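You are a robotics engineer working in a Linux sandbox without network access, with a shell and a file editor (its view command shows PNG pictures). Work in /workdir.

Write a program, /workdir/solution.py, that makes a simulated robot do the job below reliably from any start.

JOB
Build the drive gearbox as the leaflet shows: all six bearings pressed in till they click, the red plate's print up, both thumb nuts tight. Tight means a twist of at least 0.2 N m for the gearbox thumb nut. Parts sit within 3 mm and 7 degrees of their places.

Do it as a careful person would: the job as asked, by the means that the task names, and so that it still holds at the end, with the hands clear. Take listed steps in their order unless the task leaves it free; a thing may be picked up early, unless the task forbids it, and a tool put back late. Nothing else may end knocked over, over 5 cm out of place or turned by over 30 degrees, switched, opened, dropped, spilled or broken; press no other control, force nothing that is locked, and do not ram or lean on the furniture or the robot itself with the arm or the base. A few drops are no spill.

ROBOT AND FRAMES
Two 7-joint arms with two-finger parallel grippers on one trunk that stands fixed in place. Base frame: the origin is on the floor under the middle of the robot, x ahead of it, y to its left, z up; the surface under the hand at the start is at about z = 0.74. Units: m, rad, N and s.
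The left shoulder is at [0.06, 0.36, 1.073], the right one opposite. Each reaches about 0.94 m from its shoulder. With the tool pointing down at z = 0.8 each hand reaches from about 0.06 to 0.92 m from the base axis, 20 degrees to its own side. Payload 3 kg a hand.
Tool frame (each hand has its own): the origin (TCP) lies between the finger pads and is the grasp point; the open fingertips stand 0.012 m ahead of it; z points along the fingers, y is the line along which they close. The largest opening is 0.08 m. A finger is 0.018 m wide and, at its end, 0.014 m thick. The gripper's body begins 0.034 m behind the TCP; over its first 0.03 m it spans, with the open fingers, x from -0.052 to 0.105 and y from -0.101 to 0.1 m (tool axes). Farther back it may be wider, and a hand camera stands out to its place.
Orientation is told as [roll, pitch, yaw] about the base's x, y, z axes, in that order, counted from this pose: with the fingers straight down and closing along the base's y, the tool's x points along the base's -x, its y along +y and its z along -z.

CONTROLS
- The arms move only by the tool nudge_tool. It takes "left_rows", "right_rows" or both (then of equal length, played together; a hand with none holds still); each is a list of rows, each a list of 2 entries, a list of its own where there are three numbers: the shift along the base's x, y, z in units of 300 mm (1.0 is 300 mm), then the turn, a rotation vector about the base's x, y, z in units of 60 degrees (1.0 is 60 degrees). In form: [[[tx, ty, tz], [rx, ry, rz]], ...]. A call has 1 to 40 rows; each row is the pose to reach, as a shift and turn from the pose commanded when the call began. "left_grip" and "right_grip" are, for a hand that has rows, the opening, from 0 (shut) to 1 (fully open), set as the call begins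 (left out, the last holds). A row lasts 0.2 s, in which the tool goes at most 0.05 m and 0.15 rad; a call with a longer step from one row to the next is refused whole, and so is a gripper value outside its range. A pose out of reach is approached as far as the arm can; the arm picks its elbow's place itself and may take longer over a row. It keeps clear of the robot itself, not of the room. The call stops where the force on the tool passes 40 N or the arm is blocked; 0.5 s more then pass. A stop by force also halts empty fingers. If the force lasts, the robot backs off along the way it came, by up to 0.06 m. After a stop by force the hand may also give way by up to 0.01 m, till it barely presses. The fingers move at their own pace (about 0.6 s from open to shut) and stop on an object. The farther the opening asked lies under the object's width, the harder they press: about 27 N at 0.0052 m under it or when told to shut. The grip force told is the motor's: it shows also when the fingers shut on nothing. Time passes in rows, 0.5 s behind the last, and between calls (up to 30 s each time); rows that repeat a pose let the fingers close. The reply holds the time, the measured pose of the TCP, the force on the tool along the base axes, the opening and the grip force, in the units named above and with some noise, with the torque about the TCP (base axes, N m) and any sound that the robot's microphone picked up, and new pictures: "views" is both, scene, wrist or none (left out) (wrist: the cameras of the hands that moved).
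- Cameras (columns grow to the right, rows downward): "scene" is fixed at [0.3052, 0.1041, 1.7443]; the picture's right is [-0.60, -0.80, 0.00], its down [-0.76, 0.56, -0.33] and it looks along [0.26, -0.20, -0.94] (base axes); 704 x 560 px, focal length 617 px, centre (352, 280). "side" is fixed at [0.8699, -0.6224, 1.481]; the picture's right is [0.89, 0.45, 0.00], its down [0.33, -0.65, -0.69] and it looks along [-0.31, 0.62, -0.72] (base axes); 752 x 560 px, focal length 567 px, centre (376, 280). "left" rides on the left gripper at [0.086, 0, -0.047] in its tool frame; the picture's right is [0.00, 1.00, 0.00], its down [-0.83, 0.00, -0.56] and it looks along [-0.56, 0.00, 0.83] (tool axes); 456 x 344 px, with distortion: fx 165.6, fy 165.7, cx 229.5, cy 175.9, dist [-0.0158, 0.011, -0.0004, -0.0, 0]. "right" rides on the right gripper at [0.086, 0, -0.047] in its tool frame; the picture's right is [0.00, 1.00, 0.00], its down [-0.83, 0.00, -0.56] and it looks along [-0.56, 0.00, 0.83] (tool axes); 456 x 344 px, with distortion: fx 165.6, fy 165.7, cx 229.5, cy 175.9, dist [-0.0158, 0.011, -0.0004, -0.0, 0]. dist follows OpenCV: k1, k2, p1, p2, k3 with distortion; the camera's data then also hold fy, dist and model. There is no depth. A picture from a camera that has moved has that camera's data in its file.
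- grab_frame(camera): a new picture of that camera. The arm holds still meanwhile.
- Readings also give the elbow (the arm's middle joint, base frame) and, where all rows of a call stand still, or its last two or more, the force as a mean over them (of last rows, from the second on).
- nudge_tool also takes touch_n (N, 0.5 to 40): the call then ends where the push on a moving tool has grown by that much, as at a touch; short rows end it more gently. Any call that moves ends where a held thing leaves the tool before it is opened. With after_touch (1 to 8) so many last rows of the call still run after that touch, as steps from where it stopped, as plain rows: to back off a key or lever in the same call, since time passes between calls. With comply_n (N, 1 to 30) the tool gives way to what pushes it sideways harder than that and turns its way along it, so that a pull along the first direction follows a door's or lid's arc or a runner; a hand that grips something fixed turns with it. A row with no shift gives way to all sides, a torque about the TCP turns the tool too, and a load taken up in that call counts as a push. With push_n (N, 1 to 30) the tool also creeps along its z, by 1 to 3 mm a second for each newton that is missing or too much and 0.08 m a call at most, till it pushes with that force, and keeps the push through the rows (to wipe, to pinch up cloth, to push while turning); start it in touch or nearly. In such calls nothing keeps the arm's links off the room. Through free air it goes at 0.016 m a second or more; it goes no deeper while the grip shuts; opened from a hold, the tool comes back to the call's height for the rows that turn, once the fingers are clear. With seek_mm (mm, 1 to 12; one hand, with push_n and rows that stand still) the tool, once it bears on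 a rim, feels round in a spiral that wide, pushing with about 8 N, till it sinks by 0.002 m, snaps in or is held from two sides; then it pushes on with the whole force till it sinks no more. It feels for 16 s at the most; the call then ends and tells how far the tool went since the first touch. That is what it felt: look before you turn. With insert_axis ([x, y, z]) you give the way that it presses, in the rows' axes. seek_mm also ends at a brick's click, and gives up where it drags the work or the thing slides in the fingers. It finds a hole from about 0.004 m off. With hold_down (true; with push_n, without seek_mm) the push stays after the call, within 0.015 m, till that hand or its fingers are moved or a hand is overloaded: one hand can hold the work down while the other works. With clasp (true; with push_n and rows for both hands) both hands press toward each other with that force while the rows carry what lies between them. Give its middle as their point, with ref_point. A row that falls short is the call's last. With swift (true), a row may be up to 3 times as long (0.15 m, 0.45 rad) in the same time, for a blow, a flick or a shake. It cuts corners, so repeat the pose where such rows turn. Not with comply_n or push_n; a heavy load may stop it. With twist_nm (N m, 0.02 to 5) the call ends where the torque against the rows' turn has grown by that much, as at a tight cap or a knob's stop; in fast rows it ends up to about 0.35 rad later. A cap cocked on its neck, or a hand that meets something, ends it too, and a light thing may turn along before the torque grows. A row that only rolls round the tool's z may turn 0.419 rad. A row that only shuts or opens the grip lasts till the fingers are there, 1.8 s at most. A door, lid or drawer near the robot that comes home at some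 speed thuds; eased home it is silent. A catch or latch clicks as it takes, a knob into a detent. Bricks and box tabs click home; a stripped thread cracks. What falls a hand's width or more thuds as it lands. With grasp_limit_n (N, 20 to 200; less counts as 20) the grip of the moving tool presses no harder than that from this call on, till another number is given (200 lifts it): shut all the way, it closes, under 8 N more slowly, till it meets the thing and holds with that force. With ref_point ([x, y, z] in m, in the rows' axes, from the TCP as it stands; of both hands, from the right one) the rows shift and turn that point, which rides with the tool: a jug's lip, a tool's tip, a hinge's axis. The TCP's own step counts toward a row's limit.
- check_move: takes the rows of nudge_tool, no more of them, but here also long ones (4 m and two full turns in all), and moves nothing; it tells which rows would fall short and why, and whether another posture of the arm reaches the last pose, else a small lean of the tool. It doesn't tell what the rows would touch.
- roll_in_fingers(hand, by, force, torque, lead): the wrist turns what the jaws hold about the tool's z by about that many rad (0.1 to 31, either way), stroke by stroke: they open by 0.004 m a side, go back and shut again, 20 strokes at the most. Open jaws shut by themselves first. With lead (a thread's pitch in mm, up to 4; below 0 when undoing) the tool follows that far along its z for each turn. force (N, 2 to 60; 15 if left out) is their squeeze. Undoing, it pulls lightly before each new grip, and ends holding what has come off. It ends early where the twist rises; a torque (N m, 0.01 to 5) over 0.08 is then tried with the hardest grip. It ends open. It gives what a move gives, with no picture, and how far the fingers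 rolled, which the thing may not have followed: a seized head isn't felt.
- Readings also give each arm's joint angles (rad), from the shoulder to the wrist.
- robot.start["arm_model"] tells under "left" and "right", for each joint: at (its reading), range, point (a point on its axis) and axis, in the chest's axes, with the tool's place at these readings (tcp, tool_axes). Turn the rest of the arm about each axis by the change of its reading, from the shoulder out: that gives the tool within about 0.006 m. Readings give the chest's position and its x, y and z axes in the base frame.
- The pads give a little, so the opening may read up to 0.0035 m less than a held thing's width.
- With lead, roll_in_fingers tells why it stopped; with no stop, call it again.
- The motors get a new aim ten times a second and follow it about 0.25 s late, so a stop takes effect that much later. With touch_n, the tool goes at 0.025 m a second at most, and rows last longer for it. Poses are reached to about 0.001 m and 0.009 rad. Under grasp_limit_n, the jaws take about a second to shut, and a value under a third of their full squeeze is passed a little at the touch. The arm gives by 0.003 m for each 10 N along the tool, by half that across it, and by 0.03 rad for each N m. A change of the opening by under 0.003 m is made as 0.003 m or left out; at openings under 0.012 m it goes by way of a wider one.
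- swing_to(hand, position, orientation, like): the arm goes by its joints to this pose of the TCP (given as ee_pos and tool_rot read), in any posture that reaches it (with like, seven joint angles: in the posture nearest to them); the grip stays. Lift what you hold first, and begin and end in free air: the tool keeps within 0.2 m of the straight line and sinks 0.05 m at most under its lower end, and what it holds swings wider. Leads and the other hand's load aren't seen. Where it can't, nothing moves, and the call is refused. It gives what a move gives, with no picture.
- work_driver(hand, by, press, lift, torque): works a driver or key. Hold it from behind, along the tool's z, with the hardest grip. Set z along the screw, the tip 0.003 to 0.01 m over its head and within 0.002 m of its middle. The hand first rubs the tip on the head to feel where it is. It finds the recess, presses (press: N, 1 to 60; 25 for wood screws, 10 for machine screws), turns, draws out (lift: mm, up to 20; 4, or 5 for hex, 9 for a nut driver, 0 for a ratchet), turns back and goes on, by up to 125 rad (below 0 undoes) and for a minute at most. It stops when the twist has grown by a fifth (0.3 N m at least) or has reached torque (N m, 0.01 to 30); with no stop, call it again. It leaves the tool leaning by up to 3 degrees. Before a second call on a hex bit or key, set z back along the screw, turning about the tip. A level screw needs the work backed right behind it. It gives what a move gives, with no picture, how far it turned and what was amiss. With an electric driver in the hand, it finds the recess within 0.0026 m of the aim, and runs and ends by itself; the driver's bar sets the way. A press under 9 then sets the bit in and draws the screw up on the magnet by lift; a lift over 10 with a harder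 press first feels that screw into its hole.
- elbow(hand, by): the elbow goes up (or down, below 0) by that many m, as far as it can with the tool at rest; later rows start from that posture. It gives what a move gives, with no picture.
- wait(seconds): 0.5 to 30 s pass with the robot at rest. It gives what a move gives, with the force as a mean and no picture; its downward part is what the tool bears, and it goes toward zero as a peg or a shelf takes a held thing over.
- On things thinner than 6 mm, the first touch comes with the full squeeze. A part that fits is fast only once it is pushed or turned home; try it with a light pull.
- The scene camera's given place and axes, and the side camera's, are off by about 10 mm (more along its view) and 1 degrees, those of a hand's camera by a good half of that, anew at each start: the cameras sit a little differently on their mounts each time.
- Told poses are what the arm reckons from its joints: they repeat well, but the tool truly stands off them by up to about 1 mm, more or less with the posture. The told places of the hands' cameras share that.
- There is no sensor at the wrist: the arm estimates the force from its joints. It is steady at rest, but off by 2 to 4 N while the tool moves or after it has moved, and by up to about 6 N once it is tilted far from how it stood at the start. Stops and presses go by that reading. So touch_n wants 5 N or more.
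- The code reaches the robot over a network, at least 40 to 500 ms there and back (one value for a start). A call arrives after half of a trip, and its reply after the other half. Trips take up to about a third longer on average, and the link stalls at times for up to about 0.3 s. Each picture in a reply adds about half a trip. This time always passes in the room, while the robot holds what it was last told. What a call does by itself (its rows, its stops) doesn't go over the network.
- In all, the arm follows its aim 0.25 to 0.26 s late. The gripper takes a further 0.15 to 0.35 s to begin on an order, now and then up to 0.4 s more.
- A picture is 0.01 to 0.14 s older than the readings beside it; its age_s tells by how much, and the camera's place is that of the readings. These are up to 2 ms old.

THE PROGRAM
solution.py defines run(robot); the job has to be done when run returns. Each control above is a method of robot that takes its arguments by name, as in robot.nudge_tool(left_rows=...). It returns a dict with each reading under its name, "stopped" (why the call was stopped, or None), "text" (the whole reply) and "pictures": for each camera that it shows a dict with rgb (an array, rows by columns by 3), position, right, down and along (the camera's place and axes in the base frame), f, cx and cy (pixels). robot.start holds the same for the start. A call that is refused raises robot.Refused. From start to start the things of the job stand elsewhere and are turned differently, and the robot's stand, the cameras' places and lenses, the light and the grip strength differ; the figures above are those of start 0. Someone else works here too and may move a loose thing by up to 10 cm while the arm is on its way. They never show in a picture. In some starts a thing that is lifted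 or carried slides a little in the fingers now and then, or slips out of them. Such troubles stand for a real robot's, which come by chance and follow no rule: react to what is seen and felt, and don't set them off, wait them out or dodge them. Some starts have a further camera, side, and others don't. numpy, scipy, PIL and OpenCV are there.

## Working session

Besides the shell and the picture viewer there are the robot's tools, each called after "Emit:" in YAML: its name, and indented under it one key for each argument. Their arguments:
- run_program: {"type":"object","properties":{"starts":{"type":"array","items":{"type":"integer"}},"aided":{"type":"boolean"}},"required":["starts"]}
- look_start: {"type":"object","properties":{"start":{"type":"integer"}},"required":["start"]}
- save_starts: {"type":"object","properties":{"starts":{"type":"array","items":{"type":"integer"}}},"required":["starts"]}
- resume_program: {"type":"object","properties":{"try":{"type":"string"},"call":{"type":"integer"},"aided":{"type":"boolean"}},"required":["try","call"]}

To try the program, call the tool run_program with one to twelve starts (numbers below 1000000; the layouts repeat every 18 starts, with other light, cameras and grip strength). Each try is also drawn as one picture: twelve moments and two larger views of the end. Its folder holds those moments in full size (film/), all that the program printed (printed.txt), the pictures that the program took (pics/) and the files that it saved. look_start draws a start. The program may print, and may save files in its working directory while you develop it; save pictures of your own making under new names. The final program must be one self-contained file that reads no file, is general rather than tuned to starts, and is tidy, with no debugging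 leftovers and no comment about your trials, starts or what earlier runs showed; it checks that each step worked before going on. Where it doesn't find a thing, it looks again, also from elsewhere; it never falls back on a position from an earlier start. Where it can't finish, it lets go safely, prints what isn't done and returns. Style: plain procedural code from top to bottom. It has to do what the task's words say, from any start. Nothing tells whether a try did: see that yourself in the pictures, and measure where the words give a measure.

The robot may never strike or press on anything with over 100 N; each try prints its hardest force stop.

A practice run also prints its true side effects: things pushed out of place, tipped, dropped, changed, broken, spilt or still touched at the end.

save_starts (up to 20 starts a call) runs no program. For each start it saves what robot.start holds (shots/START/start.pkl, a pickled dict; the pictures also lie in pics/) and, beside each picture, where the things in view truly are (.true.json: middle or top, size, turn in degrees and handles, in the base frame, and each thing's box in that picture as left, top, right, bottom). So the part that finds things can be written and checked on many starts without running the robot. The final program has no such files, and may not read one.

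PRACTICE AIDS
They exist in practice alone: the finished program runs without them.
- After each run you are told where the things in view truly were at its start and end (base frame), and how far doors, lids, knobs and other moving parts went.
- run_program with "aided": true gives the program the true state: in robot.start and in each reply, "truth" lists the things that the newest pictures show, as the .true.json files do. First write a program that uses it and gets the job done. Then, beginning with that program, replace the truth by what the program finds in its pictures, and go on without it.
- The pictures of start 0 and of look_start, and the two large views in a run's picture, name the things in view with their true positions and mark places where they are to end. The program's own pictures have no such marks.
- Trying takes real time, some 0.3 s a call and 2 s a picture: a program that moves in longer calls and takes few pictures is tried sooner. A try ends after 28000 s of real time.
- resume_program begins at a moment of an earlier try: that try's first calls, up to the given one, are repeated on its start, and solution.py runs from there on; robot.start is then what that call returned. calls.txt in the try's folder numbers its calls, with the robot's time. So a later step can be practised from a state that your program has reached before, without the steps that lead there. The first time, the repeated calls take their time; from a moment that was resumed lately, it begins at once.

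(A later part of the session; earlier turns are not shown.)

```bash
cd /workdir; cat src/c_motion.py src/d_survey.py
```

```text
# ---------------------------------------------------------------- moving
# A tool pose is x, y, z, yaw (not wrapped), pitch and roll. A positive pitch lifts the camera.

SIDES = {'left': 1, 'right': -1}
FAST, CARRY, NEAR, SLOW = 0.24, 0.16, 0.04, 0.0075   # m/s
TIPS = 12.4 * MM              # from the TCP to the fingertips
WRIST_TURN = (-3.2, 1.6)      # the part of the last joint's range in which the arm keeps its posture


class Setback(Exception):
    """Something went otherwise than planned, and the step has to be begun anew."""


def tool(position, yaw, pitch=0.0):
    return np.array([*position[:3], yaw, pitch, 0.0])


def at_height(pose, z):
    return np.array([*pose[:2], z, *pose[3:]])


def turn_of(pose):
    return Rotation.from_euler('xyz', pose[:2:-1])


def tool_axes(pose):
    return turn_of(pose).as_matrix() * [-1, 1, -1]


def shoulder_of(hand):
    return np.array([0.06, 0.36 * SIDES[hand], 1.073])


def yaws_at(hand, position, count=19):
    """The yaws that the hand can take at this place, from the least to the greatest."""
    x, y = position[:2] - shoulder_of(hand)[:2]
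    return np.sort(np.arctan2(y, x) + SIDES[hand] * np.linspace(*WRIST_TURN, count))


def spare_reach(hand, pose):
    """How much farther the arm could stretch at this pose; below zero it is out of reach."""
    axis = tool_axes(pose)[:, 2]
    flange = pose[:3] - 0.207 * axis - shoulder_of(hand)
    along = flange @ axis
    stretch = np.hypot(along, np.linalg.norm(flange - along * axis) - 0.088)
    return min(0.712 - stretch, SIDES[hand] * pose[1] + 0.34)


def clearance(points, pose, opening):
    """The least distance from the hand to the points, which are the tops of things."""
    jaw = opening / 2 / MM
    boxes = np.array([  # least and greatest x, least and greatest |y|, front z, in the tool's axes
        [-9, 9, jaw, jaw + 14.5, 12.4], [-10, 10, jaw, jaw + 17, -4], [-10, 10, jaw, jaw + 21, -10],
        [-11, 11, jaw, jaw + 27, -19], [-20, 20, -101, 101, -30.5], [-52, 105, -23, 23, -45],
        [-33, 33, -101, 101, -45], [-60, 60, -60, 60, -100]])[:, :, None] * MM
    near = points[np.hypot(*(points[:, :2] - pose[:2]).T) < 0.17]
    x, y, z = ((near - pose[:3]) @ tool_axes(pose)).T
    gaps = np.array([np.maximum(boxes[:, 0] - x, x - boxes[:, 1]),
                     np.maximum(boxes[:, 2] - abs(y), abs(y) - boxes[:, 3]), z - boxes[:, 4]])
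    return (np.linalg.norm(np.maximum(gaps, 0), axis=0) + np.minimum(gaps.max(axis=0), 0)).min(initial=0.1)


def note(job, reply):
    job.read.update(reply)
    job.heard += str(reply.get('heard', ''))


def where(job, hand):
    """The measured pose of the tool."""
    roll, pitch, yaw = job.read[hand + '_tool_rot']
    near = job.aim[hand][3]
    return np.array([*job.read[hand + '_ee_pos'], near + wrapped(yaw - near), pitch, roll])


def move(job, hand, *legs, opening=None, turn_rate=0.7, rest=0, **options):
    """Takes the tool along legs of (pose, speed). Returns whether a touch or a twist ended it."""
    poses = [job.aim[hand]]
    for goal, speed in legs:
        change = goal - poses[-1]
        seconds = max(np.linalg.norm(change[:3]) / speed, np.linalg.norm(change[3:]) / turn_rate)
        poses += list(np.linspace(poses[-1], goal, 2 + int(seconds / 0.2))[1:])
    poses = poses[1:] + poses[-1:] * max(rest, not legs)
    if opening is not None:
        options[hand + '_grip'] = min(opening / 0.08, 1)
    for first in range(0, len(poses), 40):
        start, some = job.aim[hand], poses[first:first + 40]
        rows = [[((pose - start)[:3] / 0.3).tolist(),
                 ((turn_of(pose) * turn_of(start).inv()).as_rotvec() / (np.pi / 3)).tolist()] for pose in some]
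        reply = job.robot.nudge_tool(**{hand + '_rows': rows}, **options)
        note(job, reply)
        short = 'out of reach' in reply['text'] and np.linalg.norm(where(job, hand)[:3] - some[-1][:3]) > 8 * MM
        if not reply['stopped'] and not short:
            job.aim[hand] = some[-1]
            continue
        job.aim[hand] = (start + some[-1]) / 2
        job.aim[hand] = where(job, hand)
        if short or 'left the tool' in reply['stopped'] or not ('asked' in reply['stopped'] or 'seek_mm' in options):
            raise Setback(reply['stopped'] or 'the arm fell short')
        if 'touch_n' in options:
            job.aim[hand] = at_height(start, job.aim[hand][2])
        return True
    return False


def settle(job, hand, goal, within, speed=NEAR):
    """Goes to a pose and takes out what the joints' friction leaves."""
    move(job, hand, (goal, speed), rest=1)
    for _ in range(3):
        error = goal - where(job, hand)
        if np.hypot(*error[:2]) < within:
            return
        move(job, hand, (job.aim[hand] + error * [0.6, 0.6, 0.5, 0.6, 0, 0], NEAR))


def feel_down(job, hand, z):
    """Sinks slowly to z or till something bears the tool; returns the height that it reached."""
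    move(job, hand, (at_height(job.aim[hand], z), SLOW), touch_n=7)
    return where(job, hand)[2]


def set_fingers(job, hand, opening):
    """Opens or shuts the fingers, and returns the width at which they stand."""
    move(job, hand, opening=opening, rest=2)
    return job.read[hand + '_grip_width']


def park(job):
    """Takes the hand that is at work out of the way and out of the scene camera's view."""
    hand = job.busy
    if hand:
        here = job.aim[hand]
        rest = tool([0.3, 0.53 * SIDES[hand], 1.0], 0)
        if here[2] < 0.97:
            inward = np.r_[(shoulder_of(hand) - here[:3])[:2] * (spare_reach(hand, here) < 0.06) / 15, 0, 0, 0, 0]
            move(job, hand, (at_height(here, max(here[2], 0.85)), CARRY / 2), (at_height(here + inward, 0.98), FAST))
        try:
            note(job, job.robot.swing_to(hand=hand, position=rest[:3].tolist(), orientation=[0, 0, 0],
                                         like=[-0.6, -0.6, 0, 2.6, 0, 1.1, -0.6]))
            job.aim[hand] = rest
            job.aim[hand] = where(job, hand)
        except job.robot.Refused:
            move(job, hand, (rest, FAST))
        job.busy = None


def travel(job, hand, goal, opening=None):
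    """Goes to a pose over everything that stands between, and no higher than that takes."""
    if job.busy != hand:
        park(job)
    job.busy = hand
    points, start = obstacles(job), job.aim[hand]
    width = max(opening or 0, job.read[hand + '_grip_width'])
    count = 2 + int(max(np.linalg.norm((goal - start)[:2]) / 0.02, abs(goal[3] - start[3]) / 0.2))
    path = np.linspace(start, goal, count)
    tree = cKDTree(points[:, :2])
    for pose in path:
        pose[2] = min(pose[2], goal[2]) if job.held else pose[2]
        if job.held:
            under = placed(job.held.points, held_pose(job, pose))
            around = sum(tree.query_ball_point(under[::3, :2], 15 * MM), [])
            pose[2] += max(points[around, 2].max(initial=TABLE + 6 * MM) + 12 * MM - held_pose(job, pose)[2], 0)
        while clearance(points, pose, width) < 9 * MM:
            pose[2] += 4 * MM
    heights = ndimage.maximum_filter1d(path[:, 2], 3) if job.held else path[:, 2]
    peak = heights.argmax()
    path[:, 2] = np.r_[np.maximum.accumulate(heights[:peak]), np.maximum.accumulate(heights[peak:][::-1])[::-1]]
    speed = CARRY if job.held else FAST
    legs = [(path[0], speed / 2)] if path[0, 2] > start[2] + MM else []
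    corners = np.r_[abs(np.diff(path[:, 2], 2)) > 0.1 * MM, True]
    legs += [(pose, speed) for pose in path[1:][corners]] + [(goal, speed / 2)]
    move(job, hand, *legs, opening=opening)


def hand_view(job, hand):
    """What the hand's camera sees now, with a test for the pixels that the fingers leave free."""
    view = as_view(job.robot.grab_frame(camera=hand)['pictures'][hand], job.errors[hand])
    here = where(job, hand)
    fingers = project(view, here[:3] + tool_axes(here) @ [9 * MM, 0, TIPS])[1]
    view.free = lambda pixels: pixels[:, 1] < fingers - 4
    return view


def held_pose(job, pose):
    """The pose of the held part when the tool is at this pose."""
    return np.r_[placed(job.held.offset[:3], pose), pose[3] + job.held.offset[3]]


def tool_for(offset, pose, pitch):
    """The tool's pose that puts a part, which lies at this offset from the TCP, at this pose."""
    yaw = pose[3] - offset[3]
    return tool(pose[:3] - about_z(yaw) @ offset[:3], yaw, pitch)


# ---------------------------------------------------------------- finding the things

WORK_MIDDLE, WORK_HALF = (0.62, 0.02), (0.36, 0.52)
CELL = 2.5 * MM


def built_solids(job, kinds=KIT):
    """The base and those of its parts that are of these kinds, in the base's frame."""
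    return np.vstack([KIT['base'].shape] + [shifted(KIT[done.kind].shape, done.at + [0, 0, done.seat])
                                            for done in job.done if done.kind in kinds])


def obstacles(job, without=None):
    """Points on the tops of all that stands on the table."""
    base = [*job.base[:2], TABLE, job.base[3]]
    loose = [placed(tops(KIT[part.kind].shape), part.pose) for part in job.parts if part is not without]
    return np.vstack([job.clutter, *job.blocked, placed(tops(built_solids(job)), base), *loose])


def lacking(job, kind):
    """How many parts of this kind are still needed and not in sight or in the hand."""
    have = job.parts + ([job.held] if job.held else [])
    return sum(s.kind == kind for s in LEAFLET[len(job.done):]) - sum(part.kind == kind for part in have)


def scan(view, kinds, middle, half):
    """The places in a picture that look like upright parts of these kinds."""
    found, tile = [], max(0.025, 0.08 * (view.eye[2] - TABLE))
    for x in middle[0] + np.arange(tile - half[0], half[0], 2 * tile):
        for y in middle[1] + np.arange(tile - half[1], half[1], 2 * tile):
            for kind in kinds:
                foot = RACK if kind == 'long shaft' else TABLE
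                score, xs, ys = match_part(view, kind, (x, y), tile + 3 * MM, foot, 1.25 * MM)
                peaks = (score == cv2.dilate(score, np.ones((11, 11)))) & (score > 0.2)
                found += [SimpleNamespace(kind=kind, pose=np.array([xs[i], ys[j], foot, 0]), score=score[i, j])
                          for i, j in np.argwhere(peaks[1:-1, 1:-1]) + 1]
    return found


def covers(kind, pose, points, margin):
    """Which points lie over or near the footprint of a thing."""
    x, y, _ = ((np.asarray(points) - pose[:3]) @ about_z(pose[3])).T
    return np.min([outside(row, x, y) for row in KIT[kind].shape], axis=0) < margin


def adopt(job, candidates):
    """Takes the likeliest candidates for the parts that are lacking."""
    for part in sorted(candidates, key=lambda part: -part.score):
        place, radius = part.pose[:3], KIT[part.kind].radius
        taken = any(covers(other.kind, other.pose, place, radius - 3 * MM) for other in job.parts)
        mistaken = any(kind == part.kind and np.hypot(*(place - pose[:3])[:2]) < 0.012 for kind, pose in job.mistakes)
        if lacking(job, part.kind) and not (taken or mistaken or covers('base', job.base, place, radius - 3 * MM)):
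            job.parts.append(part)


def large_things(maps):
    """Masks of what is larger than any small part, and of the wooden rack."""
    labels, _ = ndimage.label(maps['thing'] > 0.4)
    spans = [max(side.stop - side.start for side in box) for box in ndimage.find_objects(labels)]
    large = np.array([0, *spans])[labels] * CELL > 0.07
    warmth = np.where(maps['thing'] > 0.2, 0, maps['warmth'])
    warmth = ndimage.median_filter(warmth, (7, 5)) - np.maximum(ndimage.median_filter(warmth, (1, 61)), 0)
    rack = ndimage.binary_opening((warmth > 0.06) & maps['seen'] & ~large & (maps['bronze'] < 0.5), np.ones((5, 7)))
    return large, ndimage.binary_opening(ndimage.binary_closing(rack, np.ones((13, 1))), np.ones((25, 3)))


def cell_of(cells, points):
    index = np.round((np.asarray(points)[..., :2] - cells[0, 0, :2]) / CELL).astype(int)
    return tuple(np.moveaxis(np.clip(index, 0, np.array(cells.shape[:2]) - 1), -1, 0))


def find_clutter(job, view, cells, large, rack, maps):
    """Points on the tops of the things that are not known parts of the kit."""
    stand, unseen = np.zeros(large.shape, bool), ~maps['seen']
    small, _ = ndimage.label(ndimage.binary_opening((maps['thing'] > 0.5) & ~large, np.ones((3, 3))))
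    for thing in [SimpleNamespace(kind='base', pose=job.base), *job.parts]:
        seen_at = cells + (view.eye - cells) * min(KIT[thing.kind].height, 0.03) / (view.eye[2] - TABLE)
        margin = {'base': 0.022, 'plate': 0.012}.get(thing.kind, 0.004)
        own = covers(thing.kind, thing.pose, seen_at.reshape(-1, 3), margin).reshape(large.shape)
        large = large & ~own
        small[np.isin(small, small[own])] = 0
        stand |= own & (thing.kind == 'plate' and thing.pose[2] > TABLE + 7 * MM)
    large = ndimage.binary_closing(large, np.ones((3, 3))) | large
    off_table = large & (cells[..., 0] < 0.34)
    sheet = large & ~off_table & ndimage.maximum_filter(ndimage.uniform_filter(1.0 * (large | unseen), 55) > 0.9, 75)
    box = ndimage.binary_erosion(large, iterations=7)
    low = np.select([off_table, box, sheet, large, rack, stand, small > 0, unseen],
                    [0, 0.052, 0.02, 0.012, 0.029, 0.013, 0.014, 0], -1)

    # The largest things are taken to lean back from their near edge, as the leaflet does.
    run = np.zeros(large.shape)
    for row in range(1, len(run)):
        run[row] = (ndimage.maximum_filter1d(run[row - 1], 3) + CELL) * sheet[row]
    rays = view.eye - cells[sheet]
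    high = cells[sheet] + rays * (1.73 * run[sheet] / (rays[:, 2] - 1.73 * rays[:, 0]))[:, None] + [0, 0, 0.012]
    flat = (cells + low[..., None] * [0, 0, 1])[::2, ::2][low[::2, ::2] >= 0]
    return np.vstack([flat, high[sheet[cell_of(cells, high)] & (high[:, 2] < 0.95)][::3]])


def read_scene(job):
    """Finds the base, the loose parts and all else that stands in the way in the scene picture."""
    view = as_view(job.scene, job.errors['scene'])
    plated = any(done.kind == 'plate' for done in job.done)
    base, _ = find_slab(view, 'base', [0.55, -0.04, TABLE], 0.33, ('red',) * plated)
    if job.base is None or np.hypot(*(base - job.base)[:2]) > 0.01 or abs(np.sin(base[3] - job.base[3])) > 0.1:
        job.base, job.base_known = base, False
    job.parts = []
    if lacking(job, 'plate'):
        plate, score = find_slab(view, 'plate', [0.62, -0.04, STAND], 0.3)
        job.parts += [SimpleNamespace(kind='plate', pose=plate, score=score)] * (score > 0.5)

    maps = top_view(view, np.add(WORK_MIDDLE, (0.05, 0)), np.add(WORK_HALF, (0.12, 0.1)), TABLE, CELL)
    cells = np.stack(np.broadcast_arrays(maps['x'][:, None], maps['y'], TABLE), -1)
    large, rack = large_things(maps)
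    beside_large, beside_rack = ndimage.binary_dilation(large, iterations=4), ndimage.binary_dilation(rack, iterations=9)
    candidates = scan(view, [kind for kind in KIT if kind != 'plate' and lacking(job, kind)], WORK_MIDDLE, WORK_HALF)
    for part in candidates:
        cell = cell_of(cells, part.pose)
        part.score -= 0.3 * (beside_large[cell] and part.score < 0.8)
        part.score -= 0.25 * {'short shaft': rack[cell], 'long shaft': not beside_rack[cell]}.get(part.kind, 0)
    adopt(job, candidates)
    job.clutter = find_clutter(job, view, cells, large, rack, maps)


def survey(job):
    park(job)
    job.scene = job.robot.grab_frame(camera='scene')['pictures']['scene']
    read_scene(job)


def camera_error(sightings, point, spread):
    """The camera's error and the point's x, y that best explain the (picture, pixel) sightings."""
    def misses(guess):
        seen = [project(as_view(picture, guess[:6]), [*guess[6:], point[2]]) - pixel for picture, pixel in sightings]
        return np.r_[np.concatenate(seen) / 0.15, guess[:6] / spread]
    fit = least_squares(misses, np.r_[np.zeros(6), point[:2]], x_scale=0.01)
    return fit.x[:6], np.array([*fit.x[6:], point[2]]), abs(fit.fun[:-6]).max() * 0.15


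def calibrate(job, hand):
    """Learns how the hand's camera sits, by looking at one bearing from several sides."""
    def awkwardness(part):
        pose = tool([*part.pose[:2], 0.83], 0)
        others = obstacles(job, part)
        distance = np.hypot(*(others[:, :2] - pose[:2]).T)
        return (max(0.08 - spare_reach(hand, pose), 0) * 100 + (distance[others[:, 2] > 0.82].min(initial=1) < 0.19) * 5
                + max(0.04 - distance.min(), 0) * 100 + (part.kind != 'bearing') * 2 - 5 * part.score
                - spare_reach(hand, pose))

    part = min((part for part in job.parts if part.kind in ('bearing', 'spacer', 'nut')), key=awkwardness)
    lift = np.array([0, 0, KIT[part.kind].height])
    spread = np.array([0.006, 0.006, 0.012, 0.012, 0.012, 0.012])
    top, sightings, middle = part.pose[:3] + lift, [], part.pose[:3]
    yaws = yaws_at(hand, top, 25)[::-SIDES[hand]]
    job.errors[hand] = np.zeros(6)
    for turn, ahead, aside, z in ((5, 0, 0, 0.92), (4, 0.04, 0, 0.83), (8, 0, 0.07, 0.83), (8, 0, -0.07, 0.83),
                                  (8, 0, 0, 0.83), (15, 0, 0, 0.83), (21, 0, 0, 0.83)):
        travel(job, hand, tool(placed([ahead, aside, 0], [*top[:2], z, yaws[turn]]), yaws[turn]), opening=0.06)
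        view = hand_view(job, hand)
        pose, score = find_part(view, part.kind, top - lift, 0.012 if sightings else 0.03)
        if score < 0.5:
            raise Setback(f'no {part.kind} where the scene camera saw one')
        sightings.append((view.picture, project(view, pose[:3] + lift)))
        job.errors[hand], top, worst = camera_error(sightings, top, spread)
    for _ in range(2):
        views = [as_view(picture, job.errors[hand]) for picture, _ in sightings]
        poses = [align(view, KIT[part.kind].shape, [*top - lift, 0], [2 * MM, 2 * MM, 0, 0])[0] for view in views]
        sightings = [(view.picture, project(view, pose[:3] + lift)) for view, pose in zip(views, poses)]
        job.errors[hand], top, worst = camera_error(sightings, top, spread)
    if worst > 0.9:
        job.mistakes.append((part.kind, part.pose))
        raise Setback(f"the views of the {hand} hand's camera disagree")
    job.landmarks.append((project(as_view(job.scene, job.errors['scene']), middle + lift), top))
    job.calibrated.add(hand)


def fit_base(job, view, spread=7 * MM):
    """Measures the base anew in a hand's picture; returns whether it was there."""
    hiding = built_solids(job)
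    if job.held:
        pose = held_pose(job, where(job, job.busy))
        inside = (pose[:3] - job.base[:3]) @ about_z(job.base[3])
        hiding = np.vstack([hiding, shifted(KIT[job.held.kind].shape, inside)])
    hiding = hiding + [0, 0, 0, 0, 0.4 * MM, 0, 0]
    crisp = built_solids(job, ('bearing', 'plate'))
    pose, _ = align(view, crisp, [*job.base[:2], TABLE, job.base[3]], [spread, spread, 0, spread / 0.15], hiding, view.free)
    pose, contrast = align(view, crisp, pose, [1.5 * MM, 1.5 * MM, 2 * MM, 0.01], hiding, view.free)
    if contrast > 0.1:
        job.base = pose
    return contrast > 0.1


def find_base(job):
    """Looks at the whole base from near by, to learn its place and which end is which."""
    hand = max(job.calibrated, key=lambda hand: spare_reach(hand, tool(job.base, 0)) + 0.1 * (hand == job.busy))
    yaw = min(yaws_at(hand, job.base), key=lambda yaw: abs(np.cos(yaw - job.base[3])) + 0.1 * abs(yaw))
    travel(job, hand, tool(placed([0.02, 0, 0.13], [*job.base[:3], yaw]), yaw))
    view = hand_view(job, hand)
    plated = any(done.kind == 'plate' for done in job.done)
    pose, score = find_slab(view, 'base', [*job.base[:2], TABLE], 0.03, ('red',) * plated, view.free)
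    if job.done:
        pose[3] = job.base[3] + wrapped(2 * (pose[3] - job.base[3])) / 2
    job.base = pose
    job.base_known = score > 0.4 and fit_base(job, view)
    if not job.base_known:
        raise Setback('no base where the scene camera saw it')


def get_bearings(job):
    """Calibrates the hands' cameras, and corrects the scene camera by what they measure."""
    for hand in SIDES:
        if hand not in job.calibrated:
            calibrate(job, hand)
    scene, rough = as_view(job.scene, job.errors['scene']), job.base
    find_base(job)
    ends = np.array([[-0.0877, 0, 0.014], [0.0923, 0, 0.014]])
    seen = project(scene, placed(ends[::1 if np.cos(rough[3] - job.base[3]) > 0 else -1], rough))
    pixels, points = map(np.array, zip(*job.landmarks, *zip(seen, placed(ends, job.base))))
    job.errors['scene'] = least_squares(
        lambda error: np.r_[(project(as_view(job.scene, error), points) - pixels).ravel(), error / 0.015],
        np.zeros(6), x_scale=0.01, loss='soft_l1').x
    read_scene(job)
```

```bash
cd /workdir; cat src/e_plan.py src/f_handle.py src/g_run.py; cat dev/wrap.py; cat dev/replay.py dev/s.sh dev/pics.py
```

```text
# ---------------------------------------------------------------- choosing a grasp
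# A grasp has a part, a hand, the tool's pose, and the part's offset from the TCP.

SWEEP = np.radians(33)   # how far a gear is turned either way to find the hexagon


def crowding(room):
    """What it costs to have so little room round the hand."""
    return (max(14 * MM - room, 0) / (5 * MM)) ** 2


def grasps(job, part, hand, pitches=(0.0,)):
    """The ways in which the hand can take the part, each with its cost."""
    kit, points = KIT[part.kind], obstacles(job, part)
    yaws = yaws_at(hand, part.pose)
    if part.kind == 'plate':
        across = part.pose[3] + np.pi / 2 + np.pi * np.arange(-3, 3)
        yaws = across[(across > yaws[0]) & (across < yaws[-1])]
    for pitch in pitches:
        slant = abs(np.sin(pitch))
        rise = max(kit.hold - 12 * MM * slant, TABLE - part.pose[2] + TIPS * np.cos(pitch) + 9 * MM * slant + 1.5 * MM)
        for yaw in yaws:
            offset = np.array([-7.5 * MM * np.sin(pitch), 0, -rise, part.pose[3] - yaw])
            if part.kind == 'plate':
                offset[:2] += (about_z(offset[3]) @ [-SPOTS['IN'][0] / 2 * MM, 0, 0])[:2]
            pose = tool_for(offset, part.pose, pitch)
            spare = spare_reach(hand, pose)
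            if spare < 0:
                continue
            lowest = pose[2] + min(45 * MM * np.cos(pitch) + x * MM * np.sin(pitch) for x in (-52, 105))
            above = points[points[:, 2] > max(part.pose[2], pose[2] - TIPS - 4 * MM)]
            room = min(clearance(above, pose, kit.width + 10 * MM), lowest - TABLE)
            if room > -4 * MM:
                turn = abs(yaw - job.aim[hand][3])
                cost = crowding(room) + 0.15 * turn + 4 * abs(pitch) + 40 * max(0.025 - spare, 0) + (hand != job.busy)
                yield SimpleNamespace(part=part, hand=hand, pose=pose, offset=offset, cost=cost)


def spot_of(job, step, height):
    """The pose of the step's part when its foot is at this height over its place."""
    return np.r_[placed(step.at, job.base)[:2], TABLE + height, job.base[3]]


def is_hexagonal(kind):
    return 'gear' in kind or kind == 'spacer'


def approaches(job, step, hand):
    """The yaws at which the hand can put the step's part in its place, each with its cost."""
    kit, points = KIT[step.kind], obstacles(job)
    target = spot_of(job, step, step.release + kit.hold)
    if step.kind == 'plate':
        target[:2] = placed([SPOTS['IN'][0] / 2 * MM, 0, 0], job.base)[:2]
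    spare = spare_reach(hand, tool(target, 0))
    least, greatest = yaws_at(hand, target, 2)
    points = points[points[:, 2] > target[2] - TIPS]
    sweep = SWEEP if is_hexagonal(step.kind) else 0
    resting = at_height(target, TABLE + SHOULDER + kit.hold - 3 * MM)
    for yaw in job.base[3] + np.radians(np.arange(-450, 540, 180 if step.kind == 'plate' else 15)):
        if spare < 0 or not least + sweep / 2 < yaw < greatest - sweep / 2:
            continue
        room = min([clearance(points, tool(target, yaw), kit.width + 9 * MM)]
                   + [clearance(points, tool(resting, yaw + turn), kit.width) for turn in (-sweep, sweep) if sweep])
        camera = placed([-0.086, 0, 0], tool(target, yaw))
        cost = crowding(room) + 10 * np.hypot(*(camera - job.base[:3])[:2]) + 60 * max(0.03 - spare, 0)
        if room > -2 * MM:
            yield yaw, cost


def choose(job, step):
    """The best grasp from which the step's part can go straight to its place, or None."""
    options = []
    for hand in job.calibrated:
        ways = list(approaches(job, step, hand))
        for part in [part for part in job.parts if part.kind == step.kind and ways]:
            for grasp in grasps(job, part, hand):
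                for yaw, cost in ways:
                    if grasp.cost < 7 and (step.kind != 'plate' or np.cos(yaw + grasp.offset[3] - job.base[3]) > 0.999):
                        options.append((grasp.cost + cost + 0.1 * abs(yaw - grasp.pose[3]), grasp, yaw))
    return min(options, key=lambda option: option[0])[1:] if options else None


def choose_fetch(job, step):
    """A grasp, leaning if need be, and a free place on the table from which the step is easy."""
    pitches = np.radians([0, -6, -11, -16, -20, 12, 18, 24, 30, 36])
    options = [grasp for part in job.parts if part.kind == step.kind
               for hand in job.calibrated for grasp in grasps(job, part, hand, pitches)]
    finishers = [(hand, yaw) for hand in job.calibrated for yaw, _ in approaches(job, step, hand)]
    if not options or not finishers:
        raise Setback(f'no hand can bring the {step.kind} to its place')
    grasp = min(options, key=lambda grasp: grasp.cost)
    return grasp, free_place(job, grasp, finishers)


def free_place(job, grasp, finishers):
    """Where to lay the grasp's part down: in the open, and easy to take for one of the finishers.

    A finisher is a hand with a yaw at which it can put the part in its place.
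    """
    points = obstacles(job, grasp.part)
    tree, outline = cKDTree(points[:, :2]), tops(KIT[grasp.part.kind].shape)[::5]
    options = []
    for x, y in np.mgrid[0.36:0.75:0.02, -0.28:0.32:0.02].reshape(2, -1).T:
        near = [hand for hand in SIDES if spare_reach(hand, tool([x, y, 0.76], 0)) > 0.04]
        leads = [yaw - job.base[3] - yaws_at(hand, np.array([x, y]), 2).mean() for hand, yaw in finishers if hand in near]
        if not leads or tree.query([x, y])[0] < 0.04:
            continue
        for yaw in yaws_at(grasp.hand, np.array([x, y]), 9):
            place = np.array([x, y, TABLE, yaw + grasp.offset[3]])
            if grasp.part.kind == 'plate' and min(abs(wrapped(place[3] + lead)) for lead in leads) > 2:
                continue
            pose = tool_for(grasp.offset, place, grasp.pose[4])
            gap = tree.query(placed(outline, place)[:, :2])[0].min()
            if spare_reach(grasp.hand, pose) > 0.02 and gap > 0.015:
                cost = (crowding(clearance(points, pose, KIT[grasp.part.kind].width + 10 * MM))
                        + 60 * max(0.05 - gap, 0) + 3 * np.hypot(*(place - grasp.part.pose)[:2])
                        + 0.2 * abs(yaw - grasp.pose[3]))
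                options.append((cost, place))
    if not options:
        raise Setback('no free place on the table')
    return min(options, key=lambda option: option[0])[1]


# ---------------------------------------------------------------- handling the parts

SEARCH = [(0, 0)] + [(radius * MM * np.cos(angle), radius * MM * np.sin(angle))
                     for radius, first in ((1.0, 0), (1.8, 30)) for angle in np.radians(first + np.array([0, 180, 60, 240, 120, 300]))]


def look_at(job, grasp):
    """Measures a loose part from above, with the hand ready to take it."""
    part, hand = grasp.part, grasp.hand
    kit = KIT[part.kind]
    travel(job, hand, at_height(grasp.pose, max(0.83, part.pose[2] + kit.height + 0.047)), kit.width + 10 * MM)
    move(job, hand)
    view = hand_view(job, hand)
    if part.kind == 'plate':
        pose, score = find_slab(view, 'plate', part.pose, 0.02, wanted=view.free)
        pose, contrast = align(view, kit.shape, pose, [6 * MM, 6 * MM, 8 * MM, 0.01], wanted=view.free)
        pose[3] = part.pose[3] + wrapped(pose[3] - part.pose[3])
        score = min(score, 5 * contrast)
    else:
        pose, score = find_part(view, part.kind, part.pose, 0.012, view.free)
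    if score < (0.33 if 'shaft' in part.kind else 0.55) and 'gear' in part.kind:
        # A glint spoils a gear's colour, but not its edges.
        pose, contrast = align(view, kit.shape, part.pose, [6 * MM, 6 * MM, 0, 0], wanted=view.free)
        score = 8 * contrast
    if score < (0.33 if 'shaft' in part.kind else 0.55):
        job.mistakes.append((part.kind, part.pose))
        raise Setback(f'no {part.kind} where it was seen')
    change = pose - part.pose
    part.pose, part.score = pose, 1.0
    return np.hypot(*change[:2]) < 6 * MM and abs(change[3]) < 0.1


def take(job, grasp):
    """Grips the part, which has just been looked at."""
    part, hand = grasp.part, grasp.hand
    kit = KIT[part.kind]
    pose = tool_for(grasp.offset, part.pose, grasp.pose[4])
    over = part.pose[2] + kit.height + TIPS + 8 * MM
    move(job, hand, (at_height(pose, job.aim[hand][2] - 5 * MM), CARRY), (at_height(pose, over), CARRY / 2))
    settle(job, hand, at_height(pose, pose[2] + 3 * MM), MM, NEAR / 2)
    move(job, hand, (at_height(job.aim[hand], job.aim[hand][2] + pose[2] - where(job, hand)[2]), SLOW))
    width = set_fingers(job, hand, 0)
    if abs(width - kit.width) > 3 * MM:
        set_fingers(job, hand, kit.width + 10 * MM)
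        raise Setback(f'the {part.kind} is not between the fingers')
    here = where(job, hand)
    offset = np.r_[(part.pose[:3] - here[:3]) @ about_z(here[3]), part.pose[3] - here[3]]
    offset[1] = grasp.offset[1]
    if part.kind == 'plate':   # the web between its holes centres the plate between the fingers
        offset[[0, 3]] = grasp.offset[[0, 3]]
    job.parts = [other for other in job.parts if other is not part]
    job.held = SimpleNamespace(kind=part.kind, offset=offset, points=tops(kit.shape), pitch=pose[4], width=width)


def check_grip(job):
    if abs(job.read[job.busy + '_grip_width'] - job.held.width) > 3.5 * MM:
        raise Setback(f'the {job.held.kind} slipped')


def let_go(job):
    """Opens the fingers a little, and rises clear."""
    hand, kit = job.busy, KIT[job.held.kind]
    here = where(job, hand)
    move(job, hand, (at_height(job.aim[hand], here[2]), NEAR), opening=kit.width + 9 * MM, rest=3)
    job.held = None
    move(job, hand, (at_height(job.aim[hand], here[2] + max(kit.height + TIPS - kit.hold, 0) + 6 * MM), NEAR))


def put_down(job, place):
    """Lays the held part down on the table."""
    hand, kind = job.busy, job.held.kind
    pose = tool_for(job.held.offset, place, job.held.pitch)
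    travel(job, hand, at_height(pose, pose[2] + 0.02))
    check_grip(job)
    if feel_down(job, hand, pose[2] - MM) > pose[2] + 5 * MM:
        job.blocked.append(placed(job.held.points, at_height(place, TABLE + 0.012)))
        raise Setback(f'something lies where the {kind} was to be laid')
    place = at_height(held_pose(job, where(job, hand)), TABLE)
    let_go(job)
    job.parts.append(SimpleNamespace(kind=kind, pose=place, score=1.0))


def fetch(job, step):
    """Brings a part that can't go straight to its place to where it can."""
    grasp, place = choose_fetch(job, step)
    if look_at(job, grasp):
        take(job, grasp)
        put_down(job, place)


def aim_at(job, step):
    """Looks at the gearbox past the held part, and returns the part's pose over its place."""
    hand = job.busy
    move(job, hand)
    check_grip(job)
    view = hand_view(job, hand)
    if not fit_base(job, view):
        job.base_known = False
        raise Setback('the base is not where it was')
    target = spot_of(job, step, step.entry)
    shaft = next((done for done in job.done if done.spot == step.spot and 'shaft' in done.kind), None)
    if shaft:
        foot = np.r_[placed(shaft.at + [0, 0, shaft.seat], job.base), 0]
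        tip, contrast = align(view, KIT[shaft.kind].shape[2:], foot, [1.5 * MM, 1.5 * MM, 0, 0], wanted=view.free)
        if contrast > 0.1 and np.hypot(*(tip - foot)[:2]) < 2 * MM:
            target[:2] = tip[:2]
    return target


def enter(job, step, target, yaw):
    """Gets the held part's foot past the rim or the tip at the entry of its place."""
    hand, offset = job.busy, job.held.offset
    twist = wrapped(target[3] - yaw - offset[3]) if step.kind == 'plate' else 0
    target = np.r_[target[:3], yaw + offset[3] + twist]
    pose = tool_for(offset, target, 0)
    depth = min(5.5 * MM, step.entry - step.release + 1.5 * MM)
    start, within = pose[2] + 4 * MM, (0.35 if 'stud' in step.spot or step.kind == 'plate' else 0.6) * MM
    entered = pose[2] - depth + (2.2 * MM if depth > 4 * MM else 5.5 * MM)
    move(job, hand, (at_height(pose, pose[2] + 10 * MM), CARRY / 2))
    for shift in SEARCH if step.kind in ('bearing', 'plate') else SEARCH[:2]:
        settle(job, hand, at_height(pose, start) + np.r_[about_z(pose[3])[:2, :2] @ shift, 0, 0, 0, 0], within, NEAR / 2)
        z = feel_down(job, hand, pose[2] - depth)
        if z > entered and step.kind not in ('bearing', 'plate'):
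            move(job, hand, push_n=6, seek_mm=4, rest=2)
            job.aim[hand] = where(job, hand)
            z = job.aim[hand][2]
        check_grip(job)
        if z < entered:
            return True
        start = z + 2 * MM
        move(job, hand, (at_height(job.aim[hand], start), NEAR / 2))
    return False


def slide_home(job, step):
    """Lowers the entered part to where it is let go, turning it where a hexagon holds it up."""
    hand = job.busy
    lift = TABLE - job.held.offset[2]
    bottom = step.release - (1.5 * MM if step.release == step.seat else 0)
    yaw = job.aim[hand][3]
    for attempt in range(20):
        foot = feel_down(job, hand, lift + bottom) - lift
        check_grip(job)
        on_shoulder = is_hexagonal(step.kind) and foot > SHOULDER - 4 * MM
        if foot < step.release + 2.5 * MM or (attempt > 2 and not on_shoulder):
            break
        pose = tool([*job.aim[hand][:2], lift + foot - 2.5 * MM], yaw)
        if attempt < 3:
            turn = np.array([0, 0, 0, SWEEP if on_shoulder else 0.05, 0, 0])
            move(job, hand, *[(pose + way * turn, SLOW) for way in (0, 1, -1)], turn_rate=0.4)
            move(job, hand, (pose, SLOW))
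        else:
            # The shaft turns along, so the gear is lifted off it for each small turn.
            pose = at_height(job.aim[hand], lift + foot + 2 * MM)
            move(job, hand, (pose, NEAR / 2), (tool(pose, yaw + SWEEP * (attempt - 11) / 8), NEAR))
    return foot < min(step.entry, SHOULDER if is_hexagonal(step.kind) else 1) - 4 * MM


def press_bearing(job, step):
    """Presses the bearing that lies in its hole till it clicks."""
    hand = job.busy
    top = TABLE + step.seat + KIT['bearing'].height + TIPS
    pose = tool(spot_of(job, step, top - TABLE), job.aim[hand][3])
    move(job, hand, (at_height(pose, max(job.aim[hand][2], top + 12 * MM)), NEAR))
    set_fingers(job, hand, 0 if step.seat < 0.02 else 14 * MM)
    settle(job, hand, at_height(pose, top + 6 * MM), MM)
    z = feel_down(job, hand, top - 2 * MM)
    for depth in (8, 10, 11.5, 13):
        if 'snap' in job.heard or job.read[hand + '_contact_force'][2] > 32:
            break
        move(job, hand, (at_height(job.aim[hand], where(job, hand)[2] - depth * MM), SLOW), rest=2, touch_n=40)
    move(job, hand, (at_height(job.aim[hand], z + 5 * MM), NEAR / 2))
    return 'snap' in job.heard


def height_error(job, step, view):
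    """How far over its seat the picture shows the step's part, or None if it shows none."""
    others = shifted(built_solids(job), -step.at - [0, 0, step.seat])
    seat = np.r_[placed(step.at + [0, 0, step.seat], job.base), job.base[3]]
    pose, contrast = align(view, KIT[step.kind].shape, seat + [0, 0, 3 * MM, 0], [0, 0, 8 * MM, 0], others, view.free)
    return pose[2] - seat[2] if contrast > 0.03 else None


def install(job, step):
    """Does one step of the leaflet; returns whether the part is in its place."""
    choice = choose(job, step)
    if not choice:
        fetch(job, step)
        return False
    grasp, yaw = choice
    hand, kit = grasp.hand, KIT[step.kind]
    if not look_at(job, grasp):
        return False
    take(job, grasp)
    job.heard = ''
    hover = spot_of(job, step, max(step.entry + 0.032, 0.075))
    hover[3] = yaw + job.held.offset[3]
    hover = tool_for(job.held.offset, hover, 0)
    for _ in range(2):
        travel(job, hand, hover)
        if enter(job, step, aim_at(job, step), yaw):
            break
    else:
        raise Setback(f'the {step.kind} does not go on at {step.spot}')
    if not slide_home(job, step):
        raise Setback(f'the {step.kind} does not slide home at {step.spot}')
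    if step.kind == 'nut':
        return tighten(job, step)
    let_go(job)
    if step.kind == 'bearing' and not press_bearing(job, step):
        print('no click')
    move(job, hand, (at_height(job.aim[hand], hover[2]), CARRY / 2), (hover, CARRY / 2), rest=1)
    job.done.append(step)
    view = hand_view(job, hand)
    fit_base(job, view)
    job.done.pop()
    error = height_error(job, step, view)
    return True


def tighten(job, step):
    let_go(job)
    return True


# ---------------------------------------------------------------- the job

def recover(job):
    """After a setback: makes the hand safe, and looks at everything anew."""
    hand = job.busy
    if job.held and abs(job.read[hand + '_grip_width'] - job.held.width) > 3.5 * MM:
        job.held = None
    if job.held:
        here = job.aim[hand]
        move(job, hand, (at_height(here, max(here[2], TABLE + 0.08 - job.held.offset[2])), NEAR / 2))
        part = SimpleNamespace(kind=job.held.kind, pose=held_pose(job, here))
        grasp = SimpleNamespace(part=part, hand=hand, pose=here, offset=job.held.offset)
        put_down(job, free_place(job, grasp, [(hand, yaw) for yaw in yaws_at(hand, job.base, 3)]))
    survey(job)


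def advance(job):
    """Does the next thing that is due."""
    step = LEAFLET[len(job.done)]
    doubtful = [part for part in job.parts if part.score < 0.75]
    if not job.errors['scene'].any():
        get_bearings(job)
    elif not job.base_known:
        find_base(job)
    elif doubtful:
        ways = [grasp for hand in job.calibrated for grasp in grasps(job, doubtful[0], hand)]
        doubtful[0].score = 0.75
        if ways:
            look_at(job, min(ways, key=lambda grasp: grasp.cost))
    elif install(job, step):
        job.done.append(step)


def run(robot):
    job = SimpleNamespace(robot=robot, read=dict(robot.start), heard='', busy=None, held=None, base=None,
                          base_known=False, parts=[], mistakes=[], blocked=[], done=[], calibrated=set(), landmarks=[],
                          errors={'scene': np.zeros(6)}, aim={hand: np.zeros(6) for hand in SIDES})
    for hand in SIDES:
        job.aim[hand] = where(job, hand)
    for hand in SIDES:
        job.busy = hand
        park(job)
    survey(job)
    tries, upset = [0] * len(LEAFLET), False
    while len(job.done) < len(LEAFLET) and tries[len(job.done)] < 14:
        tries[len(job.done)] += 1
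        try:
            if upset:
                recover(job)
            upset = False
            advance(job)
        except Setback as setback:
            print(f'Step {len(job.done) + 1}: {setback}.')
            upset = True
    park(job)
    for step in LEAFLET[len(job.done):]:
        print(f'Not done: {step.kind} at {step.spot}.')


# ======== development logging (not part of the final program)
import pickle as _pk, functools as _ft, traceback as _tb, time as _tm
np.set_printoptions(precision=1, suppress=True, linewidth=200)
_out = open('out.txt', 'w'); _LOG = []; _D = SimpleNamespace(job=None, depth=0, truth=None, calls=0)
_print = print
def _t(): return _D.job.read['time'] if _D.job else 0
def _log(*a): _print('%6.1f' % _t(), '  ' * _D.depth, *a, file=_out, flush=True)
def print(*a): _print('%.0f' % _t(), *a); _log('PRINT', *a)
def _f(v):
    if isinstance(v, np.ndarray): return str(v * 1000) if v.size <= 8 else 'arr'
    if isinstance(v, (tuple, list)): return '(' + ' '.join(map(_f, v[:4])) + ')'
    if isinstance(v, (float, np.floating)): return '%.4g' % v
    if isinstance(v, SimpleNamespace):
        if hasattr(v, 'robot') or hasattr(v, 'picture'): return ''
        if hasattr(v, 'spot'): return v.kind + '@' + v.spot
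        if hasattr(v, 'part'): return '%s/%s%s c%.1f' % (v.part.kind, v.hand, _f(v.pose), getattr(v, 'cost', 0))
        if hasattr(v, 'kind'): return v.kind
    return '' if callable(v) else str(v)[:60]
def _wrap(name, before):
    fn = globals().get(name)
    if fn is None: return
    @_ft.wraps(fn)
    def w(*a, **k):
        if a and hasattr(a[0], 'robot'): _D.job = a[0]
        if before: _log('>', name, *[_f(x) for x in a if _f(x)]); _D.depth += 1
        try: r = fn(*a, **k)
        finally: _D.depth -= before
        if not before: _log('=', name, *[_f(x) for x in a if _f(x) not in ('', 'arr')], '->', _f(r))
        elif r is not None: _log('<', name, _f(r))
        j = _D.job
        if name == 'read_scene': _log('base', _f(j.base), '|', '; '.join('%s %.0f %.0f %.2f' % (p.kind, p.pose[0] * 1e3, p.pose[1] * 1e3, p.score) for p in j.parts))
        if name in ('calibrate', 'get_bearings'): _log('errors', {k: v * 1000 for k, v in j.errors.items()})
        if name == 'take': _log('offset', _f(j.held.offset), _f(j.held.width))
        if name == 'install' and r: _log('TRUTH', _truth(j, a[1]))
        if name == 'survey': _dump()
        return r
    globals()[name] = w
def _truth(j, s):
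    p = placed(s.at, j.base)
    return [(t['name'], t['centre'], t['foot_top_z'], t['yaw'], t['tilt']) for t in _D.truth or [] if np.hypot(*(t['centre'][:2] - p[:2])) < 0.012 and t['name'].split()[-1] in s.kind]
_seen = set()
def _new(l):
    key = ''.join(c for c in l if not c.isdigit()); new = key not in _seen or l.startswith('heard'); _seen.add(key); return new
_CAP = globals().get('_CAP', 1700)
def _dump(): _pk.dump(_LOG, open('log.pkl', 'wb'))
class _Robot:
    def __init__(s, r): s.r = r; s.start = r.start; s.Refused = r.Refused
    def __getattr__(s, n):
        def call(**k):
            if _t() > _CAP: raise RuntimeError('time cap')
            r = getattr(s.r, n)(**k); j = _D.job; _D.calls += 1
            if r.get('truth'): _D.truth = r['truth']
            if n == 'grab_frame':
                c = k['camera']; p = dict(r['pictures'][c]); p['rgb'] = cv2.imencode('.jpg', p['rgb'], [1, 98, cv2.IMWRITE_JPEG_SAMPLING_FACTOR, cv2.IMWRITE_JPEG_SAMPLING_FACTOR_444])[1]
                _LOG.append(dict(cam=c, pic=p, t=_t(), tag=_tb.extract_stack()[-3].name if c != 'scene' else 'scene', truth=r.get('truth'), err=j.errors.get(c), base=j.base, done=len(j.done),
                                 held=j.held and (j.held.kind, j.held.offset.copy()), tool=where(j, c) if c != 'scene' else None, parts=[(q.kind, q.pose.copy()) for q in j.parts]))
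                _log('# picture', len(_LOG) - 1, c, 'call', _D.calls)
            elif n in ('nudge_tool', 'swing_to', 'wait', 'roll_in_fingers'):
                h = k.get('hand') or ('left' if 'left_rows' in k else 'right' if 'right_rows' in k else j.busy)
                extra = [(l[:300] if _new(l) else l[:18]) for l in r['text'].split('\n') if not l.startswith(('left_', 'right_', 'chest', 'time:', 'left joints', 'right joints', 'stops so far'))]
                _log('.', h[0], len(k.get(h + '_rows', [])), {a: b for a, b in k.items() if a in ('touch_n', 'twist_nm', 'push_n')} or '', np.array(r[h + '_ee_pos']) * 1000, np.array(r[h + '_tool_rot']) * 1000,
                     'F', np.array(r[h + '_contact_force']), 'T%.2f w%.1f g%.0f' % (r[h + '_wrist_torque'][2], r[h + '_grip_width'] * 1000, r[h + '_gripper_force']), 'q', np.array(r[h + '_joint angles'])[[2, 4, 6]], extra or '')
            return r
        return call
for _n in 'survey read_scene calibrate get_bearings find_base look_at take put_down fetch aim_at enter slide_home press_bearing install tighten recover let_go'.split(): _wrap(_n, 1)
for _n in 'find_part find_slab align height_error choose choose_fetch'.split(): _wrap(_n, 0)
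_run = run
def run(robot):
    try: _run(_Robot(robot))
    except Exception: _log(_tb.format_exc()); _print(_tb.format_exc()[-700:])
    finally: _dump()
# rebuild a job from a dev log at picture index i (for offline tests)
import sys; sys.path.insert(0,'/workdir/dev')
from pics import *
exec(''.join(open(f).read() for f in sorted(glob.glob('/workdir/src/*.py'))))
np.set_printoptions(precision=1,suppress=True,linewidth=200)
def getlog(run): return pickle.load(open(f'/workdir/runs/{run}/log.pkl','rb'))
def job_at(L,i):
    l=L[i]; errs={}
    for m in L[:i+1]:
        if m['err'] is not None: errs[m['cam']]=m['err']
    sc=[k for k in range(i+1) if L[k]['cam']=='scene'][-1]
    job=SimpleNamespace(busy=l['cam'] if l['cam']!='scene' else None,held=None,base=l['base'],base_known=True,parts=[],mistakes=[],blocked=[],done=list(LEAFLET[:l['done']]),calibrated={'left','right'},errors=errs,aim={h:np.zeros(6) for h in SIDES},scene=pic(L,sc))
    return job
def view_at(L,i):
    l=L[i]; v=as_view(pic(L,i),l['err'])
    if l['tool'] is not None:
        here=l['tool']; f=project(v,here[:3]+tool_axes(here)@[9*MM,0,TIPS])[1]; v.free=lambda px: px[:,1]<f-4
    return v
def draw(v,solids,pose,others=shape(),sc=4,half=45,centre=None):
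    eye=(v.eye-pose[:3])@about_z(pose[3]); pts,_=contours(solids,eye); pts=pts[~hidden(pts,eye,np.vstack([solids,others]))]
    px=project(v,placed(pts,pose)); c=np.round(px.mean(0) if centre is None else centre).astype(int)
    im=cv2.copyMakeBorder(v.picture['rgb'],300,300,300,300,0)[c[1]+300-half:c[1]+300+half,c[0]+300-half:c[0]+300+half]
    im=cv2.resize(im,None,fx=sc,fy=sc,interpolation=cv2.INTER_CUBIC)[...,::-1].copy()
    for p in (px-c+half+.5)*sc-.5: cv2.circle(im,(int(round(p[0])),int(round(p[1]))),0,(0,255,255),-1)
    return im
#!/bin/sh
# s.sh RUN from to [all]  : log between sim times; compact unless 'all'
f=$(ls -d /workdir/runs/$1 | head -1)/out.txt
if [ -n "$4" ]; then awk -v a=$2 -v b=$3 '$1+0>=a && $1+0<=b' $f | grep -v '= align' | sed 's/  */ /g; s/ q \[[^]]*\]//' | cut -c1-170
else awk -v a=$2 -v b=$3 '$1+0>=a && $1+0<=b' $f | grep -E 'install|TRUTH|PRINT|height_err|fetch|recover|put_down|tighten' | grep -v '< install True' | sed 's/  */ /g' | cut -c1-200; fi
import sys; sys.path.insert(0,'/workdir/dev')
from mont import *
def pic(L,i):
    p=dict(L[i]['pic']); p['rgb']=cv2.imdecode(p['rgb'],1); return p
if __name__=='__main__':
    ims=[]; cols=3; scale=1
    for a in sys.argv[2:]:
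        if a.startswith('c='): cols=int(a[2:]); continue
        if a.startswith('s='): scale=float(a[2:]); continue
        run,idx=a.split(':'); L=pickle.load(open(f'/workdir/runs/{run}/log.pkl','rb'))
        for i in idx.split(','):
            im=pic(L,int(i))['rgb'][:,:,::-1].copy(); cv2.putText(im,f'{run[4:]}:{i}',(3,12),0,0.4,(0,255,255),1); ims.append(im)
    cv2.imwrite('/workdir/v/'+sys.argv[1]+'.png',mont(ims,cols,scale))
```

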